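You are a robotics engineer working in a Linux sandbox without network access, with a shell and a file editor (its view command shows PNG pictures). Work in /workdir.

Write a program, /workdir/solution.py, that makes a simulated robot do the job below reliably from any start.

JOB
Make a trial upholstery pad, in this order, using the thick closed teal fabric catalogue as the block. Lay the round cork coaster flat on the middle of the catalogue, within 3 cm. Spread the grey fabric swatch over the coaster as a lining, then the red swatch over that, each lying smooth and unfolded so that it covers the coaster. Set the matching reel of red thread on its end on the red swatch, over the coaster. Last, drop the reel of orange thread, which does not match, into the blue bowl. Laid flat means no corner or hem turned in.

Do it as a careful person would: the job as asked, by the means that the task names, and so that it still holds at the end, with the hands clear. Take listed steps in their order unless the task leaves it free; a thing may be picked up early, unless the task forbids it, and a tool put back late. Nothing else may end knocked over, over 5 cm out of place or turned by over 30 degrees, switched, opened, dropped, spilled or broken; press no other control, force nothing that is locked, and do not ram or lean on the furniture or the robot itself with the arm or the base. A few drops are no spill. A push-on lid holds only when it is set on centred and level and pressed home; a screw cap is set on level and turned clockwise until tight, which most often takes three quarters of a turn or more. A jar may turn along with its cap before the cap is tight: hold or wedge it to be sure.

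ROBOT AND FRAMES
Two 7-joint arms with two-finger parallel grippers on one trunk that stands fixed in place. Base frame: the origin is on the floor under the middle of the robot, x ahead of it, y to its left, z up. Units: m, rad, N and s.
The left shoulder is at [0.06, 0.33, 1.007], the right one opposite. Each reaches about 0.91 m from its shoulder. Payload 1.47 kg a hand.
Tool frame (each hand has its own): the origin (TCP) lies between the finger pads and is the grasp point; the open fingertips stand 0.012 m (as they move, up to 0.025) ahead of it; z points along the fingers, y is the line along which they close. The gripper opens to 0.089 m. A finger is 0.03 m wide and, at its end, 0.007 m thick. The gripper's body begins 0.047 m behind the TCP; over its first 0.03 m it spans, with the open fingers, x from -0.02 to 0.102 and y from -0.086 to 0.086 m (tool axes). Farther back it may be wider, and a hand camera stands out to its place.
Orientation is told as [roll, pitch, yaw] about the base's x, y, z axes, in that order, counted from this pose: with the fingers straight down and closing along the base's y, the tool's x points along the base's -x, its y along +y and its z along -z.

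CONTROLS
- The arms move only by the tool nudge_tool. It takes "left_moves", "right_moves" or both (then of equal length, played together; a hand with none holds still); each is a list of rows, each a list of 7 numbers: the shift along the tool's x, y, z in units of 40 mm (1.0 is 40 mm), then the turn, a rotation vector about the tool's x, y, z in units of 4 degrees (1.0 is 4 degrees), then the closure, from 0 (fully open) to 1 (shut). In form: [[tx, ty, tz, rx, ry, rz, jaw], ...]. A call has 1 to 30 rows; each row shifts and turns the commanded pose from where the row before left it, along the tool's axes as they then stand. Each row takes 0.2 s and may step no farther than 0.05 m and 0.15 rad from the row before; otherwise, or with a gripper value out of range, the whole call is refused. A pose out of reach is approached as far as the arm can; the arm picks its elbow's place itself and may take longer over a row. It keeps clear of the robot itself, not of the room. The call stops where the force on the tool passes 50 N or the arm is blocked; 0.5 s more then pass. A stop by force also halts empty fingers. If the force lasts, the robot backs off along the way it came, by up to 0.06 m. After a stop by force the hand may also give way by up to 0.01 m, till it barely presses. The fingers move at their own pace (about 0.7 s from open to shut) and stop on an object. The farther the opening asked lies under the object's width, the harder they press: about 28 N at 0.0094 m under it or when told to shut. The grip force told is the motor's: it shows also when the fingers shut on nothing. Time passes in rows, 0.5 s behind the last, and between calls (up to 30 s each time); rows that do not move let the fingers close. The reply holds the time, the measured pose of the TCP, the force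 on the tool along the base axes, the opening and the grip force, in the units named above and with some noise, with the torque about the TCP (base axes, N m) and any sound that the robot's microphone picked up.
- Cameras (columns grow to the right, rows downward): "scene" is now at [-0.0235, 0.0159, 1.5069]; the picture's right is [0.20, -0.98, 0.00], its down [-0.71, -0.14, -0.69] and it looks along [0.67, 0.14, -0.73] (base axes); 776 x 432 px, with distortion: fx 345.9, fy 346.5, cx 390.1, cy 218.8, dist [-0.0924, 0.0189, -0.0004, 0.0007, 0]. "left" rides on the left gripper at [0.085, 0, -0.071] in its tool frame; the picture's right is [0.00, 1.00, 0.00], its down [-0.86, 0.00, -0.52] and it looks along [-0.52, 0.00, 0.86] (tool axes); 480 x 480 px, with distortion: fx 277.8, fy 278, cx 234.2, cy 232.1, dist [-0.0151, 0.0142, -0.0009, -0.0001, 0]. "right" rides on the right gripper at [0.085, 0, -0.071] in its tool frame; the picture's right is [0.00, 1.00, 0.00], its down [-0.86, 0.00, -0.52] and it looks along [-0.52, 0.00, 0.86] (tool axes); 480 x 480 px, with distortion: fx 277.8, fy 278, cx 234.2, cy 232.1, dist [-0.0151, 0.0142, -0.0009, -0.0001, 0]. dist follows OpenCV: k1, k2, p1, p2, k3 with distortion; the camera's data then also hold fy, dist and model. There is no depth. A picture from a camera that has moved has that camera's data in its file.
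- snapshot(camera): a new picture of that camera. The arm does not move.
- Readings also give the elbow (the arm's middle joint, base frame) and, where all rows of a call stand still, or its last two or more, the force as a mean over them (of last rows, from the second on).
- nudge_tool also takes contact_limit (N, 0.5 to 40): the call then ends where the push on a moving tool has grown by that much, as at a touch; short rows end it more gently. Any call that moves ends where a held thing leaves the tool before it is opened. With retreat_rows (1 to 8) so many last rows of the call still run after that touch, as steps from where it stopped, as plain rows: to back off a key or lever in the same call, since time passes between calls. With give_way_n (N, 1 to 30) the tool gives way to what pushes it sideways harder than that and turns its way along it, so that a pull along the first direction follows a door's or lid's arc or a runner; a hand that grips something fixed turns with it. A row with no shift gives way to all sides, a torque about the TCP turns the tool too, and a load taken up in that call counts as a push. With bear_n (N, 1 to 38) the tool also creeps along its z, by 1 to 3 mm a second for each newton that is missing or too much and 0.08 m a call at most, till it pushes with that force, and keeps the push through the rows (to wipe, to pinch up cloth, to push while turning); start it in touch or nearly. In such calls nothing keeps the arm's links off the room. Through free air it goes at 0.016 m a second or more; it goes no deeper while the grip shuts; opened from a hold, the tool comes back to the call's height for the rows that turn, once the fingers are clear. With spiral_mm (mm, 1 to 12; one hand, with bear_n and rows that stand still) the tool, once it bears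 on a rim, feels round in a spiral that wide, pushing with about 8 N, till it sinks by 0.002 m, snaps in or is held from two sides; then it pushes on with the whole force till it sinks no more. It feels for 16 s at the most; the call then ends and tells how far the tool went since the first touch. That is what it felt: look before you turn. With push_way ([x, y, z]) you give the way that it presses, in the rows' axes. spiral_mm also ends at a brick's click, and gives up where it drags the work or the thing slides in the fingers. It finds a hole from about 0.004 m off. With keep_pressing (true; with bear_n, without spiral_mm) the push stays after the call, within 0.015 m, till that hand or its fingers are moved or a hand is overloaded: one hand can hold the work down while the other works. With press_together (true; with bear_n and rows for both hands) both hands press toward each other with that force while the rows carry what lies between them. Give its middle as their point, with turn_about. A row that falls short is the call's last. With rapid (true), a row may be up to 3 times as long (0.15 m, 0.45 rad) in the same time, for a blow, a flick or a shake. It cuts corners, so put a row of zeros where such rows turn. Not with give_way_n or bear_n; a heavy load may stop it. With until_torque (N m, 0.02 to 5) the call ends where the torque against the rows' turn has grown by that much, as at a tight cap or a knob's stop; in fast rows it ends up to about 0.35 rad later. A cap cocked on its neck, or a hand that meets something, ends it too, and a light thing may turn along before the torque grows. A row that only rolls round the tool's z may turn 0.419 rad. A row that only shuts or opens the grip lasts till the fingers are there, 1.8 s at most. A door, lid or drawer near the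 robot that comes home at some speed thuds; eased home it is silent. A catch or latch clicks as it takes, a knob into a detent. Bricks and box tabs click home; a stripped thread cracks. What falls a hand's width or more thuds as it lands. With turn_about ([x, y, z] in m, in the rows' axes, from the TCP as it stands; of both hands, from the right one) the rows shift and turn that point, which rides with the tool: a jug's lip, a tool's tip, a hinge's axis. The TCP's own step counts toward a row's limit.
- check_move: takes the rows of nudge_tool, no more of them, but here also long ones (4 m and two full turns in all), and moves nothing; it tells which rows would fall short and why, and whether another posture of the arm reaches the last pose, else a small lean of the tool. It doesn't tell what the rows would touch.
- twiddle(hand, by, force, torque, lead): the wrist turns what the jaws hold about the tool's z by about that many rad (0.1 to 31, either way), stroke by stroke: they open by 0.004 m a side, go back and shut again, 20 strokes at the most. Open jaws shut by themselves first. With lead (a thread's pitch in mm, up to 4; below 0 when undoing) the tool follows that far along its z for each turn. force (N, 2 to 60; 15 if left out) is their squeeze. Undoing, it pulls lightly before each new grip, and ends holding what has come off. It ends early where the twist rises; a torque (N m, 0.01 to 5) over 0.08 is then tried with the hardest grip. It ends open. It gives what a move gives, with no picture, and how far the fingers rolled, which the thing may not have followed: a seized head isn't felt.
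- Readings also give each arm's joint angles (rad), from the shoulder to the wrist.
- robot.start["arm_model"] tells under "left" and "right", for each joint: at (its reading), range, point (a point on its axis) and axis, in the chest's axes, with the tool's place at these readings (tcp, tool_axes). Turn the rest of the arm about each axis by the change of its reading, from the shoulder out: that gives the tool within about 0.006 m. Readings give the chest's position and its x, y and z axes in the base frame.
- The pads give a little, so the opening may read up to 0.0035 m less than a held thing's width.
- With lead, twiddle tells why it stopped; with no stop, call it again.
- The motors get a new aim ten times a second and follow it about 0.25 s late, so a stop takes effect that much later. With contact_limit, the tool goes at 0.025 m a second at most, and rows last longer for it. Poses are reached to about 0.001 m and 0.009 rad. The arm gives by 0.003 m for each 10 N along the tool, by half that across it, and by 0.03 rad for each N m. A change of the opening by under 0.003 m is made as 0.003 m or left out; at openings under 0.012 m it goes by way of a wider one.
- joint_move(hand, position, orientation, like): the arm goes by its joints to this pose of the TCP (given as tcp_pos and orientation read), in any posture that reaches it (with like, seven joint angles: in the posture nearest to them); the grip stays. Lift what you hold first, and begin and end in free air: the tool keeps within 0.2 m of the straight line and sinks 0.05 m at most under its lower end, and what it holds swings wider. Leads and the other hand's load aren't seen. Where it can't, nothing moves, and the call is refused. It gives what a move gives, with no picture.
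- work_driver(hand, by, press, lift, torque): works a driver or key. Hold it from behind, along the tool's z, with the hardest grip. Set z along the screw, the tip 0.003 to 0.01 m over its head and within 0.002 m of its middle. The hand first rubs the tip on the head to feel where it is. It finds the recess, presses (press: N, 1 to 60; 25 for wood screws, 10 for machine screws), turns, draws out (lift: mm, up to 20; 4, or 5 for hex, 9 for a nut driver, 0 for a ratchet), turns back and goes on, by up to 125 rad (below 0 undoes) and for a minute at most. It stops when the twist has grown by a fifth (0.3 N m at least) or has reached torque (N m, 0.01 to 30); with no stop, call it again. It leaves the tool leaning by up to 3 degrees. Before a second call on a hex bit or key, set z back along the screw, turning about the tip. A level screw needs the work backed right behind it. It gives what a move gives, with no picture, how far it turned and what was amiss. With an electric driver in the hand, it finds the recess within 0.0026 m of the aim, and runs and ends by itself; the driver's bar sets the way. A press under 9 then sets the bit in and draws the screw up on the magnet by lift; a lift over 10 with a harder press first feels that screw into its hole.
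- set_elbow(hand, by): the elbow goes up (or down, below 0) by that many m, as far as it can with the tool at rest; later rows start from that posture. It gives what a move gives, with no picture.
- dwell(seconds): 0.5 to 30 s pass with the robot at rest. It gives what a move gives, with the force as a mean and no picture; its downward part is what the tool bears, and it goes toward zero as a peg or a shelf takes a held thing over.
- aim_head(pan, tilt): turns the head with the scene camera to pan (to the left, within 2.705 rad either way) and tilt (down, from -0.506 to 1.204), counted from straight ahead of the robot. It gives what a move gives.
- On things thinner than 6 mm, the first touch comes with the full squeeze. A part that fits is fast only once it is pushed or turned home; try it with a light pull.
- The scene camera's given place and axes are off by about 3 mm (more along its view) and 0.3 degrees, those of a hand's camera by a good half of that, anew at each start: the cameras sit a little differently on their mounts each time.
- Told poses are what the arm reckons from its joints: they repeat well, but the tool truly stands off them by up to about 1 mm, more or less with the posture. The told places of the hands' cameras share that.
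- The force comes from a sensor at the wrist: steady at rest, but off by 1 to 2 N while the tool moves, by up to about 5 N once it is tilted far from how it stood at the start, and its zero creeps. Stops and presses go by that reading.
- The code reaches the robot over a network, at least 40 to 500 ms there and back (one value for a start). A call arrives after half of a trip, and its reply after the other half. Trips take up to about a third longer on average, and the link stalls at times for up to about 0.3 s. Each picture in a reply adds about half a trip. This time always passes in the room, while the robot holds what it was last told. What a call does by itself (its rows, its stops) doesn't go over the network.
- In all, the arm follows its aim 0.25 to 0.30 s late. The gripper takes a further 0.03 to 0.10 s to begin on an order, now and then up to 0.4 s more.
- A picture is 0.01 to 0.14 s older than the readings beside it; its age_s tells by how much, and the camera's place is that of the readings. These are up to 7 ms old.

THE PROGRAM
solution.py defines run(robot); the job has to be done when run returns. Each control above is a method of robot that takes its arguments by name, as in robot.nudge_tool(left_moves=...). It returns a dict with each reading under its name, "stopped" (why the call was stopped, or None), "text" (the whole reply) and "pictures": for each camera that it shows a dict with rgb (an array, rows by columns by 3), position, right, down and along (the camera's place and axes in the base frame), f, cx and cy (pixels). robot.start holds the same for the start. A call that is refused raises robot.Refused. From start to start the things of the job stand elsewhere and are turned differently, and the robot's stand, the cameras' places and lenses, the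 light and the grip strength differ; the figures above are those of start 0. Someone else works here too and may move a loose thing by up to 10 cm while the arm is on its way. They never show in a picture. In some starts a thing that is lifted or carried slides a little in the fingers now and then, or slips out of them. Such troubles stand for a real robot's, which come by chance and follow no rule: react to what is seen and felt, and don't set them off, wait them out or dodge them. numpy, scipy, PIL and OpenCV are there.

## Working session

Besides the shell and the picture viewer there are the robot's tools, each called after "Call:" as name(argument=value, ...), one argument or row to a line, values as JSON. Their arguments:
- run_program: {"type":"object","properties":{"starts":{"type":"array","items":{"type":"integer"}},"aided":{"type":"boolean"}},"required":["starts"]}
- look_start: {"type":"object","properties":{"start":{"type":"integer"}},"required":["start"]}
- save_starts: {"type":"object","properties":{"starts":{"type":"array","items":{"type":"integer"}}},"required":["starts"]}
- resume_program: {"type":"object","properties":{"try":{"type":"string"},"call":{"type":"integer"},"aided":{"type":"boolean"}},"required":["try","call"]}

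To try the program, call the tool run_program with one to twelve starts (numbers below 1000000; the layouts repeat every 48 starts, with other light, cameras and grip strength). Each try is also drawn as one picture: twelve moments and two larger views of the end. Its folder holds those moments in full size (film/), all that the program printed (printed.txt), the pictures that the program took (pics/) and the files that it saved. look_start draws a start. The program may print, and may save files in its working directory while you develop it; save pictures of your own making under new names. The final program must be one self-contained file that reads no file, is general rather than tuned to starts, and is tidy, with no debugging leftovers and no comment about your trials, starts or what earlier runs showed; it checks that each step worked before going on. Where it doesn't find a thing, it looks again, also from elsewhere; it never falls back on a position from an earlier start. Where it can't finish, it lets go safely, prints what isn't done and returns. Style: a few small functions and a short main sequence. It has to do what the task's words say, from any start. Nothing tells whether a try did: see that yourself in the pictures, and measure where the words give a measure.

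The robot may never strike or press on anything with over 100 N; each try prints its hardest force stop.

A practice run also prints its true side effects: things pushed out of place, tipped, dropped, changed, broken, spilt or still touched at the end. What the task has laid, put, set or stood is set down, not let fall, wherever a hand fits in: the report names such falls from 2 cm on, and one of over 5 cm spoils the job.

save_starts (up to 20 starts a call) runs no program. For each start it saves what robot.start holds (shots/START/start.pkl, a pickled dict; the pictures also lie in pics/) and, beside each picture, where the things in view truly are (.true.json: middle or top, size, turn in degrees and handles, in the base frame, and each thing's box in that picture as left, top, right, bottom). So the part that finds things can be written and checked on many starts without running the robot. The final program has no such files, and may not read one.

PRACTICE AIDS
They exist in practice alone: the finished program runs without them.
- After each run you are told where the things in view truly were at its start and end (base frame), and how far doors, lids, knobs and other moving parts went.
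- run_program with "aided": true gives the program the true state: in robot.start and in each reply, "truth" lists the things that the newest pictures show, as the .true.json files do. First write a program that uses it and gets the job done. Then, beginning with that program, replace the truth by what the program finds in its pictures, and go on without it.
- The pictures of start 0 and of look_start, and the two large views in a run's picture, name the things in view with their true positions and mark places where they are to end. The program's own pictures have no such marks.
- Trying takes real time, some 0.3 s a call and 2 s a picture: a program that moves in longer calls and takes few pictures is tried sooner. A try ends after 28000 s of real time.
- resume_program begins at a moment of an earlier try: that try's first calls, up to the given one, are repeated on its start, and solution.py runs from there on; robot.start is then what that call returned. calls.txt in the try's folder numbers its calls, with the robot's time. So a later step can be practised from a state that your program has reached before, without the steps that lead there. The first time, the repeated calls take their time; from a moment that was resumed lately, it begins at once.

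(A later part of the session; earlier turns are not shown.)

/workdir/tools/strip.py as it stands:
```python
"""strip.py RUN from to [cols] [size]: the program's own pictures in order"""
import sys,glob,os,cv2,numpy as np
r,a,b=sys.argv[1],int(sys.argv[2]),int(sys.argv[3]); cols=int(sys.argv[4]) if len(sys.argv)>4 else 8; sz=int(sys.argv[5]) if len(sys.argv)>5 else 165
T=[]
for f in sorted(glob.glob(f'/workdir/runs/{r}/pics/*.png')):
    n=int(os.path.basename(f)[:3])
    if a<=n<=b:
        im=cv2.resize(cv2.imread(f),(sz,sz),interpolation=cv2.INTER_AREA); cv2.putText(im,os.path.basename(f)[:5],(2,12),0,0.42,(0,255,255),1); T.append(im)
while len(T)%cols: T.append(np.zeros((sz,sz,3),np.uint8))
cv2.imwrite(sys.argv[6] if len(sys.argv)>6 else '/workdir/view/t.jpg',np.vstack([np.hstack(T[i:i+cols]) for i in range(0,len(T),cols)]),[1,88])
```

View /workdir/view/t.jpg

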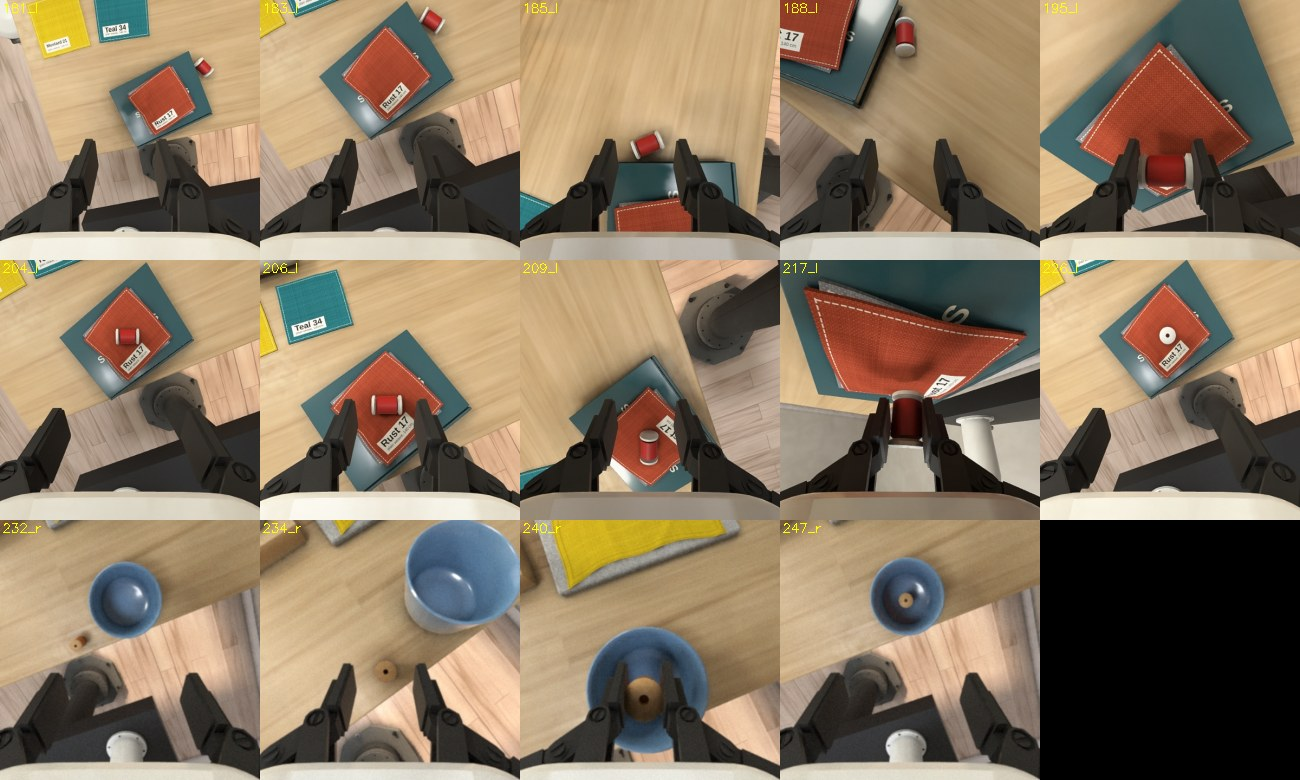

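```bash
cd /workdir && python3 tools/strip.py 099_start340 145 181 4 260 /workdir/view/a.jpg; python3 tools/strip.py 099_start337 10 300 10 128 /workdir/view/b.jpg;  python3 tools/strip.py 099_start344 10 300 10 128 /workdir/view/c.jpg
```

```text
(no output)
```

View /workdir/view/a.jpg

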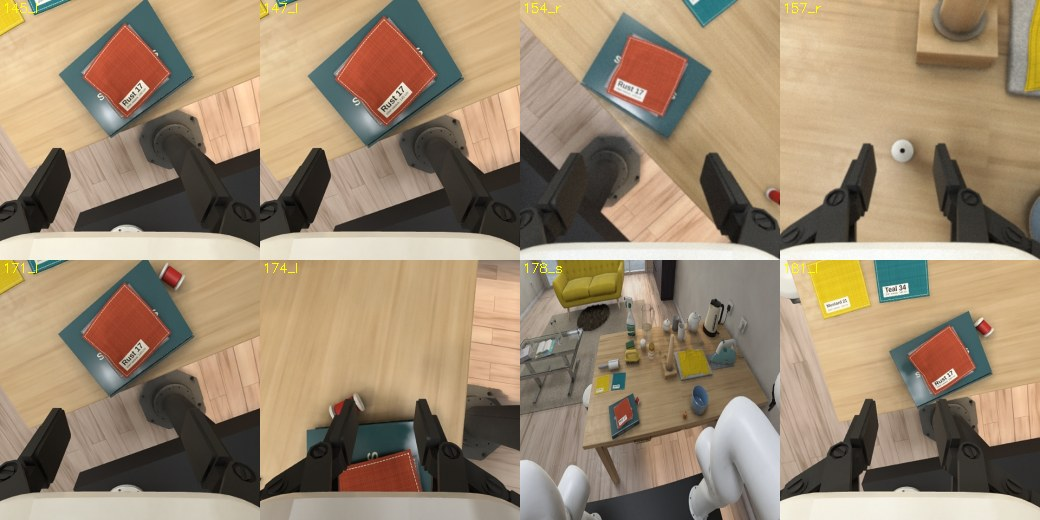

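View /workdir/view/b.jpg

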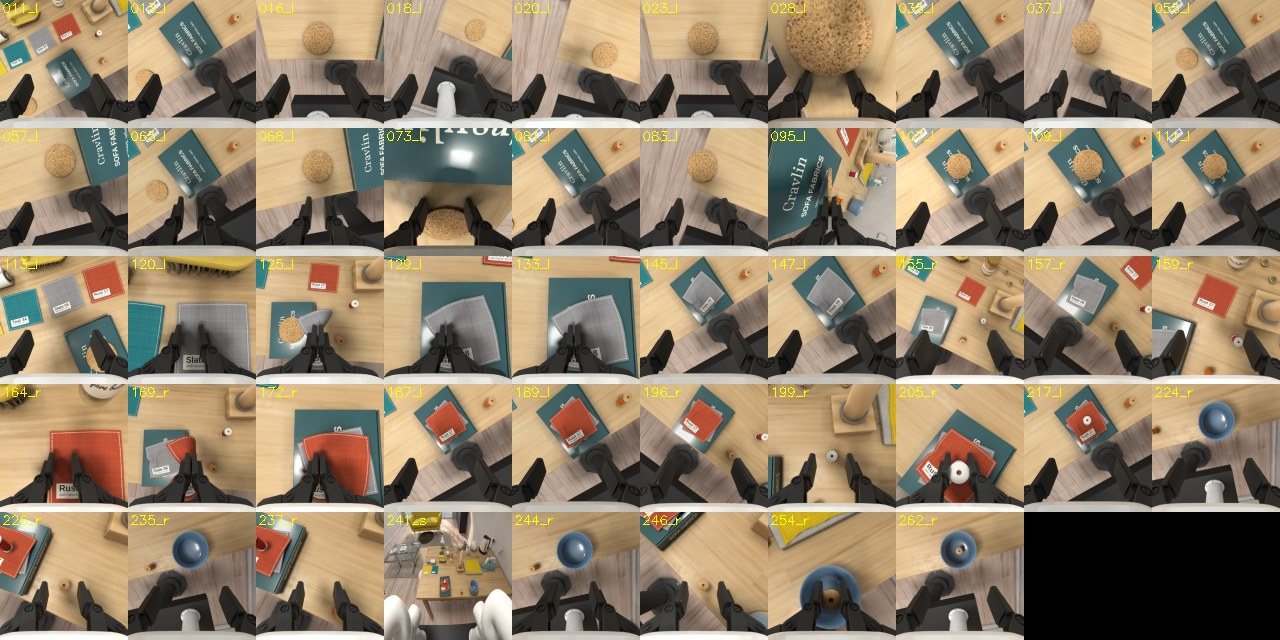

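View /workdir/view/c.jpg

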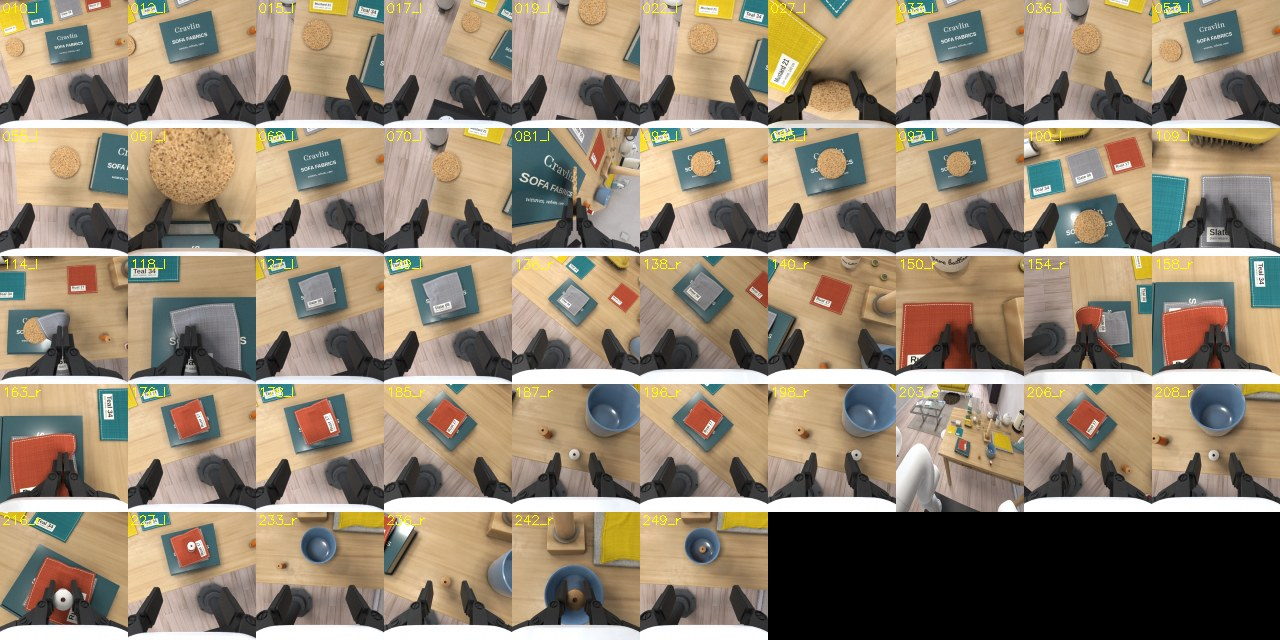

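```bash
cd /workdir && sed -n 1,420p solution.py
```

```text
"""Make a trial upholstery pad: coaster, grey swatch, red swatch and red reel on the
catalogue, then the orange reel into the bowl."""
from collections import namedtuple
from contextlib import suppress
from itertools import product

import cv2
import numpy as np
from scipy.spatial.transform import Rotation

TABLE = 0.75                        # height of the table top
BOOK_H = 0.028
BOOK = (0.22, 0.173)
COASTER_R, COASTER_H = 0.05, 0.006
SWATCH = 0.13
REEL_R, REEL_H = 0.014, 0.043
BOWL_R, BOWL_H = 0.065, 0.085

OPEN = 0.0888                       # widest opening of the jaws
CAMERA = np.array([0.085, 0.0, -0.071])
UP = np.array([0.0, 0.0, 1.0])
FINGERS_DOWN = np.diag([-1.0, 1.0, -1.0])
rad = np.radians
norm = np.linalg.norm
AZIMUTHS = rad(np.arange(-180, 180, 15))
QUARTERS = rad([0, 90, 180, 270])


class Setback(Exception):
    """A move went wrong; the step can be taken up again."""


class Trouble(Exception):
    """A step cannot be finished."""


# ---------------------------------------------------------------- geometry

def heading(angle):
    return np.array([np.cos(angle), np.sin(angle), 0.0])


def bearing(vector):
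    return np.arctan2(vector[1], vector[0])


def wrap(angle, period=2 * np.pi):
    return (angle + period / 2) % period - period / 2


def at_height(point, z):
    return np.array([point[0], point[1], z])


def gap(a, b):
    """Horizontal distance."""
    return norm(np.subtract(a, b)[..., :2], axis=-1)


def aim(azimuth, lean=0.0, spin=0.0):
    """Tool axes with the fingers leaning towards azimuth; without spin the camera is on that side."""
    return Rotation.from_euler("ZYZ", [azimuth, -lean, np.pi + spin]).as_matrix() @ FINGERS_DOWN


def attitude(axes):
    """The azimuth and the lean of tool axes without spin."""
    return bearing(axes[:, 1]) + np.pi / 2, np.arctan2(axes[2, 0], -axes[2, 2])


def tip_ahead(width):
    """How far the fingertips stand ahead of the TCP at this opening."""
    return np.interp(width, [0, 0.02, 0.04, 0.06, 0.08, OPEN], [0.0244, 0.0254, 0.0243, 0.0214, 0.0158, 0.0124])


def tips_at(point, axes, width):
    """The pose that puts the lowest edge of the fingertips at point."""
    low_side = -0.015 if axes[2, 0] > 0.02 else 0.0
    return point - axes @ [low_side, 0, tip_ahead(width)], axes


# ---------------------------------------------------------------- the arms

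class Arm:
    """One arm, moved by poses (position, axes[, opening]) in the base frame."""

    def __init__(self, robot, side):
        self.robot, self.side = robot, side
        self.sign = 1 if side == "left" else -1
        self.shoulder = np.array([0.06, 0.33 * self.sign, 1.007])
        self.wood = None
        self.read(robot.start)
        self.pos, self.axes, self.opening = self.true_pos, self.true_axes, self.width

    def read(self, reply):
        self.true_pos = np.array(reply[self.side + "_tcp_pos"])
        self.true_axes = Rotation.from_euler("xyz", reply[self.side + "_orientation"]).as_matrix() @ FINGERS_DOWN
        self.width = reply[self.side + "_width"]
        self.torque = np.array(reply[self.side + "_ft_torque"])
        self.elbow_roll = reply[self.side + "_joint angles"][2]

    def outward(self, point):
        return bearing(point - self.shoulder)

    def twist(self, pos, axes):
        """How far the hand is turned away from pointing outward."""
        return wrap(attitude(axes)[0] - self.outward(pos))

    def sweep(self, start, end):
        """Poses from start to end that keep the jaws level and never turn the hand towards the shoulder."""
        first, last = [[*pos, self.twist(pos, axes), attitude(axes)[1]] for pos, axes in (start, end)]
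        return [(row[:3], aim(self.outward(row[:3]) + row[3], row[4])) for row in np.linspace(first, last, 5)]

    def wrist(self, pos, axes):
        """Where the wrist is from the shoulder, and how much farther the arm could stretch."""
        wrist = pos - 0.247 * axes[:, 2] - self.shoulder
        along = wrist @ axes[:, 2]
        return wrist, 0.64 - np.hypot(along, norm(wrist - along * axes[:, 2]) - 0.076)

    def slack(self, pos, axes, *_):
        """How far (m) a pose lies inside the arm's comfortable range."""
        wrist, spare = self.wrist(pos, axes)
        return min(spare, norm(wrist[:2]) - 0.22)

    def within_reach(self, pos, axes):
        """The position, drawn in towards the shoulder if the arm is too short for it."""
        wrist, spare = self.wrist(pos, axes)
        return pos + min(spare + 0.002, 0) * heading(bearing(wrist))

    def rows(self, poses, step):
        """The nudge rows that lead through the poses, each with the pose at its end."""
        pos, axes, opening = self.pos, self.axes, self.opening
        for goal, goal_axes, *rest in poses:
            goal = self.within_reach(goal, goal_axes)
            turn = Rotation.from_matrix(axes.T @ goal_axes).as_rotvec()
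            count = int(max(norm(goal - pos) / step, norm(turn) / min(0.13, 5 * step))) + 1
            shift, widen = (goal - pos) / count, ((rest[0] if rest else opening) - opening) / count
            for _ in range(count):
                opening += widen
                row = [*(axes.T @ shift / 0.04), *np.degrees(turn / count / 4), np.clip(1 - opening / OPEN, 0, 1)]
                pos, axes = pos + shift, axes @ Rotation.from_rotvec(turn / count).as_matrix()
                yield [float(x) for x in row], (pos, axes, opening)

    def move(self, *poses, step=0.04, **options):
        """Go straight through the poses, at step metres a row. Returns whether a contact_limit ended it."""
        plan = list(self.rows(poses, step))
        for first in range(0, len(plan), 30):
            rows, ends = zip(*plan[first:first + 30])
            reply = self.robot.nudge_tool(**{self.side + "_moves": list(rows)}, **options)
            self.read(reply)
            self.pos, self.axes, self.opening = ends[-1]
            if reply["stopped"] or norm(self.pos - self.true_pos) > 0.003:
                self.pos = self.true_pos
            if Rotation.from_matrix(self.axes.T @ self.true_axes).magnitude() > 0.02:
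                self.axes = self.true_axes
            if reply["stopped"] and "contact_limit" in options and "left the tool" not in reply["text"]:
                return True
            if reply["stopped"]:
                raise Setback(reply["stopped"])
        return False

    def shift(self, vector, **options):
        return self.move((self.pos + vector, self.axes), **options)

    def grip(self, opening):
        return self.move((self.pos, self.axes, opening))

    def bear_down(self, force, *poses):
        """Build up a downward push, then keep it while going through the poses."""
        self.move(*[(self.pos, self.axes)] * 6, *poses, step=0.008, bear_n=force, push_way=(-self.axes[2]).tolist())
        self.pos = self.true_pos

    def holds(self, thickness):
        """Whether the shut fingers have something of about this thickness between them."""
        return self.opening < thickness and 0.4 * thickness < self.width < 1.3 * thickness + 0.006

    def touch_down(self, depth, force=2.0):
        """Sink gently by depth at most. Returns whether something was touched."""
        return self.shift(-depth * UP, step=0.003, contact_limit=force)

    def press_evenly(self, depth, force):
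        """Touch down and push, rolling the hand until both fingertips bear alike."""
        idle, way = self.torque, heading(attitude(self.axes)[0])
        if not self.touch_down(depth):
            raise Setback("the fingers found nothing to press on")
        for _ in range(5):
            self.bear_down(force)
            tipping = (self.torque - idle) @ way
            if abs(tipping) < 0.006 * force:
                break
            self.move((self.pos, Rotation.from_rotvec(0.1 * tipping * way).as_matrix() @ self.axes))

    def let_go(self):
        """Open a little, rise clear and open wide."""
        self.move((self.pos, self.axes, self.width + 0.009), (self.pos, self.axes, self.width + 0.023))
        self.move((self.pos + 0.05 * UP, self.axes), (self.pos + 0.12 * UP, self.axes, OPEN), step=0.02)

    def swing(self, pos, axes):
        """Go by the joints, through free air, into the natural posture for a pose."""
        camera_side = wrap(bearing(axes[:, 0]) - self.outward(pos))
        like = [-self.sign * self.outward(pos), 0.2, 0.0, 2.0, 0.0, 1.0, self.sign * camera_side]
        angles = Rotation.from_matrix(axes @ FINGERS_DOWN).as_euler("xyz")
        self.read(self.robot.joint_move(hand=self.side, position=pos.tolist(), orientation=angles.tolist(),
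                                        like=[float(x) for x in like]))
        arrived = norm(pos - self.true_pos) < 0.005
        self.pos, self.axes = (pos, axes) if arrived else (self.true_pos, self.true_axes)

    def view_pose(self, target, height):
        """A pose whose camera has the target in the part of its picture above the fingers."""
        azimuth = self.outward(target)
        lean = np.interp(gap(target, self.shoulder), [0.4, 0.85], rad([12, 40]))
        axes = aim(azimuth, lean)
        eye = target + height * (UP - heading(azimuth) * np.tan(lean - rad(14)))
        return eye - axes @ CAMERA, axes

    def raised(self, azimuth):
        """A pose high above the table and near the shoulder."""
        return at_height(self.shoulder + 0.38 * heading(azimuth), 1.08), aim(azimuth, rad(10))

    def swing_round(self, azimuth):
        """Go to a raised pose, in arcs that are short enough for the joints to find a way."""
        start = self.outward(self.pos)
        for way in np.linspace(start, azimuth, int(abs(azimuth - start) / rad(100)) + 2)[1:]:
            self.swing(*self.raised(way))

    def rise(self):
        """Get up into free air, from where the arm can be swung."""
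        if abs(self.axes[2, 1]) > 0.5:
            self.move((at_height(self.pos, max(self.pos[2], 0.98)), self.axes))
        elif self.pos[2] < 1.05 or gap(self.pos, self.shoulder) > 0.55:
            self.move(self.raised(self.outward(self.pos)))

    def picture(self):
        return self.robot.snapshot(camera=self.side)["pictures"][self.side]

    def view(self, unseen=0.0):
        return View(self.picture(), self.wood, self.width, unseen)



# ---------------------------------------------------------------- seeing

# Log colour ratios (red/green, blue/green) relative to the table's wood, and their tolerances.
TINTS = {
    "wood": [(0.01, -0.03), (0.14, 0.09)],
    "cork": [(0.08, -0.10), (0.14, 0.13)],
    "teal": [(-0.50, 0.29), (0.19, 0.14)],
    "grey": [(-0.16, 0.29), (0.11, 0.10)],
    "white": [(-0.14, 0.23), (0.12, 0.11)],
    "red": [(0.64, -0.04), (0.24, 0.20)],
    "crimson": [(0.95, 0.07), (0.30, 0.25)],
    "thread": [(1.10, 0.10), (0.26, 0.25)],
    "orange": [(0.50, -0.58), (0.22, 0.25)],
    "warm": [(0.25, -0.30), (0.40, 0.35)],
    "blue": [(-0.40, 0.50), (0.20, 0.10)],
}

# A patch of one colour at some height; outline gives the signed distance from its border.
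Patch = namedtuple("Patch", "colour height outline band")
Thing = namedtuple("Thing", "name size height patches turns least_score toppled", defaults=[None])
Sighting = namedtuple("Sighting", "at turn score")


def disc(radius):
    return lambda x, y: np.hypot(x, y) - radius


def rectangle(length, width):
    return lambda x, y: np.maximum(abs(x) - length / 2, abs(y) - width / 2)


def corner(x, y):
    """The near left corner of the table, whose left edge runs along x."""
    return np.where(np.hypot(x, y) < 0.2, np.maximum(-x, y), np.inf)


SQUARE = rectangle(SWATCH, SWATCH)
WHITE_END = Patch("white", REEL_H, disc(REEL_R), 0.01)
HOLE = Patch("spot", REEL_H, disc(0.003), 0.008)
THREAD = rectangle(0.033, 0.025)
TABLE_CORNER = Thing("table corner", 0.4, 0, [Patch("wood", 0, corner, 0.02)], 80, 0.5)
CATALOGUE = Thing("catalogue", 0.22, BOOK_H, [Patch("teal", BOOK_H - 0.004, rectangle(*BOOK), 0.02)], 180, 0.45)
COASTER = Thing("coaster", 0.1, COASTER_H, [Patch("cork", COASTER_H, disc(COASTER_R), 0.025)], 0, 0.6)
GREY = Thing("grey swatch", SWATCH, 0.002, [Patch("grey", 0.002, SQUARE, 0.02)], 90, 0.7)
RED = Thing("red swatch", SWATCH, 0.002, [Patch("red", 0.002, SQUARE, 0.02)], 90, 0.45)
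BOWL = Thing("bowl", 0.13, BOWL_H, [Patch("blue", BOWL_H, disc(BOWL_R), 0.03)], 0, 0.45)
RED_REEL = Thing("red reel", 0.03, REEL_H, [WHITE_END, Patch("crimson", 0.01, disc(REEL_R), 0.012)], 0, 0.2,
                 Thing("red reel", 0.05, 2 * REEL_R, [Patch("thread", REEL_R, THREAD, 0.012)], 180, 0.42))
ORANGE_REEL = Thing("orange reel", 0.03, REEL_H, [Patch("orange", 0.01, disc(REEL_R), 0.012)], 0, 0.35,
                    Thing("orange reel", 0.05, 2 * REEL_R, [Patch("orange", REEL_R, THREAD, 0.012)], 180, 0.6))
RED_END = Thing("red reel", 0.03, REEL_H, [WHITE_END, HOLE], 0, 0.5)
ORANGE_END = Thing("orange reel", 0.01, REEL_H, [HOLE], 0, 0.65)


def blur(image, sigma):
    return cv2.GaussianBlur(image, (0, 0), sigma)


class View:
    """A picture in which things are found by laying their outlines over its colours.

    usual_wood is the table's colour as this camera renders it. What the picture does not show counts
    as fitting by the share unseen."""

    def __init__(self, picture, usual_wood, opening=None, unseen=0.0):
        self.camera, self.unseen = picture, unseen
        level = np.log(picture["rgb"].astype(np.float32) + 8)
        smooth = blur(level, 0.7)
        self.colour = np.dstack([smooth[..., ::2] - smooth[..., 1:2], smooth[..., 1]])
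        relative = self.colour - self.wood_here(usual_wood)
        self.tint, self.light = relative[..., :2], relative[..., 2]
        self.tint[(np.sort(picture["rgb"])[..., :2] > (110, 248)).all(axis=2)] = TINTS["white"][0]
        self.grain = (level[..., 1] - blur(level[..., 1], 2)) * np.exp(np.minimum(self.light + 0.3, 0))
        self.clear = np.ones_like(self.light) if opening is None else self.past_fingers(opening)

    def past_fingers(self, opening):
        """The pixels of a hand's camera that the hand itself does not hide."""
        row, column = np.indices(self.light.shape)
        aside = abs(column - self.camera["cx"])
        outer = 1300 * opening + np.interp(row, [250, 330, 380, 410], [28, 60, 125, 210])
        hidden = (row > 250) & (aside > 1080 * opening - 2) & (aside < outer) | (row > 420)
        return np.float32(~hidden)

    def commonest_colour(self, middle):
        """The table's colour around a place, whatever the camera's cast: the commonest of the yellower ones."""
        x, y = grid(0.25, 0.015)
        pixels = self.pixels(middle + np.dstack([x, y, 0 * x]))
        colour, clear = [cv2.remap(image, pixels, None, cv2.INTER_NEAREST) for image in (self.colour, self.clear)]
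        samples = colour[clear > 0]
        samples = samples[samples[:, 1] <= np.percentile(samples[:, 1], 35)]
        alike = norm(samples[:, None, :2] - samples[:, :2], axis=2) < 0.06
        return np.median(samples[alike[alike.sum(axis=1).argmax()]], axis=0)

    def wood_here(self, usual):
        """The colour of the table in this light: that of the yellower pixels among those that are like it."""
        samples = self.colour.reshape(-1, 3)[::7]
        warm = samples[(abs(samples - usual) < [0.16, 0.18, 0.8]).all(axis=1)]
        if len(warm) < 500:
            return usual
        return np.median(warm[abs(warm[:, 1] - np.percentile(warm[:, 1], 20)) < 0.08], axis=0)

    def layer(self, colour):
        """How well each pixel fits a colour, from 0 to 1."""
        if colour == "spot":
            return np.clip((cv2.morphologyEx(self.light, cv2.MORPH_BLACKHAT, np.ones((15, 15))) - 0.15) / 0.4, 0, 1)
        tint = blur(self.tint, 1.2) if colour == "cork" else self.tint
        middle, tolerance = TINTS[colour]
        fit = np.clip(2.5 - 1.5 * norm((tint - middle) / tolerance, axis=2), 0, 1)
        if colour == "cork":
            speckle = np.sqrt(abs(cv2.cornerMinEigenVal(self.grain, 5, ksize=1)))
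            fit *= np.clip((speckle - 1.3 * np.percentile(speckle, 25) - 0.006) / 0.01, 0, 1)
        darkest = {"grey": -0.8, "white": -0.5}.get(colour, -2.5)
        return (fit * np.clip((self.light - darkest) / 0.2, 0, 1)).astype(np.float32)

    def pixels(self, points):
        cam = self.camera
        rays = (points - cam["position"]) @ np.array([cam["right"], cam["down"], cam["along"]]).T
        x, y = np.moveaxis(rays[..., :2] / np.maximum(rays[..., 2:], 1e-3), -1, 0)
        k1, k2, p1, p2, k3 = cam["dist"]
        r2 = np.minimum(x * x + y * y, 3.0)
        k = 1 + r2 * (k1 + r2 * (k2 + r2 * k3))
        u = cam["f"] * (x * k + 2 * p1 * x * y + p2 * (r2 + 2 * x * x)) + cam["cx"]
        v = cam["fy"] * (y * k + p1 * (r2 + 2 * y * y) + 2 * p2 * x * y) + cam["cy"]
        return np.dstack([u, v]).clip(-9, 9999).astype(np.float32)

    def plan(self, layer, middle, reach, cell):
        """Seen from above, on the level through middle: where a colour is, and where it is not."""
        both = (np.dstack([layer, 1 - layer]) - self.unseen) * self.clear[..., None]
        x, y = grid(reach, cell)
        pixels = self.pixels(middle + np.dstack([x, y, 0 * x]))
        return cv2.split(cv2.remap(both, pixels, None, cv2.INTER_LINEAR) + self.unseen)

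    def share(self, colour, middle, radius):
        """How much of a level disc shows a colour."""
        plan, _ = self.plan(self.layer(colour), middle, radius, 0.001)
        return plan[np.hypot(*grid(radius, 0.001)) < radius].mean()

    def match(self, thing, near, reach, turns, cell):
        """The best fit of a thing that stands on the level of near, within reach of it."""
        x, y = grid(reach, cell)
        scores = np.ones((len(turns), *x.shape)) * (np.hypot(x, y) <= reach)
        for patch in thing.patches:
            size = 0.65 * thing.size + patch.band
            u, v = grid(size, cell)
            plans = self.plan(self.layer(patch.colour), near + patch.height * UP, x.max() + u.max(), cell)
            for score, turn in zip(scores, turns):
                distance = patch.outline(u * np.cos(turn) + v * np.sin(turn), v * np.cos(turn) - u * np.sin(turn))
                for plan, side in zip(plans, (-1, 1)):
                    band = np.clip(side * distance / cell + 0.5, 0, 1) * (abs(distance) < patch.band)
                    cover = cv2.matchTemplate(plan, (band / band.sum()).astype(np.float32), cv2.TM_CCORR)
                    score *= cover
        k, i, j = np.unravel_index(scores.argmax(), scores.shape)
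        return Sighting(near + [x[i, j], y[i, j], 0], turns[k], scores[k, i, j])

    def find(self, thing, near, reach, facing=0.0):
        """A sighting of the thing within reach of near, or None."""
        turns = facing + rad(np.arange(-thing.turns / 2, thing.turns / 2 + 1, 5))
        rough = self.match(thing, near, reach, turns, 0.005 if thing.size > 0.1 else 0.002)
        turns = rough.turn + rad(np.arange(-4, 5) if thing.turns else [0])
        fine = self.match(thing, rough.at, 0.01, turns, 0.00125)
        return fine if fine.score >= thing.least_score else None


def grid(reach, cell):
    steps = np.arange(-round(reach / cell), round(reach / cell) + 1) * cell
    return np.meshgrid(steps, steps, indexing="ij")


# ---------------------------------------------------------------- keeping track of the table

def outline_of_hand(opening):
    """Points on the fingers, their linkage, the camera and the wrist, in the tool's frame."""
    half = opening / 2
    parts = [((-0.015, 0.015), half + 0.007, tip_ahead(opening)), ((-0.015, 0.015), half + 0.015, -0.01),
             ((-0.02, 0.02), half + 0.05, -0.045), ((-0.02, 0.102), 0.03, -0.047),
             ((-0.06, -0.04), 0.04, -0.075), ((-0.06, 0.05), 0.04, -0.125), ((-0.13, 0.05), 0.05, -0.25)]
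    return np.array([[x, y * k, z] for xs, y, z in parts for x in np.linspace(*xs, 5) for k in (-1, -0.5, 0.5, 1)])


class Bench:
    """The two arms at the table, and where each thing was last seen."""
```

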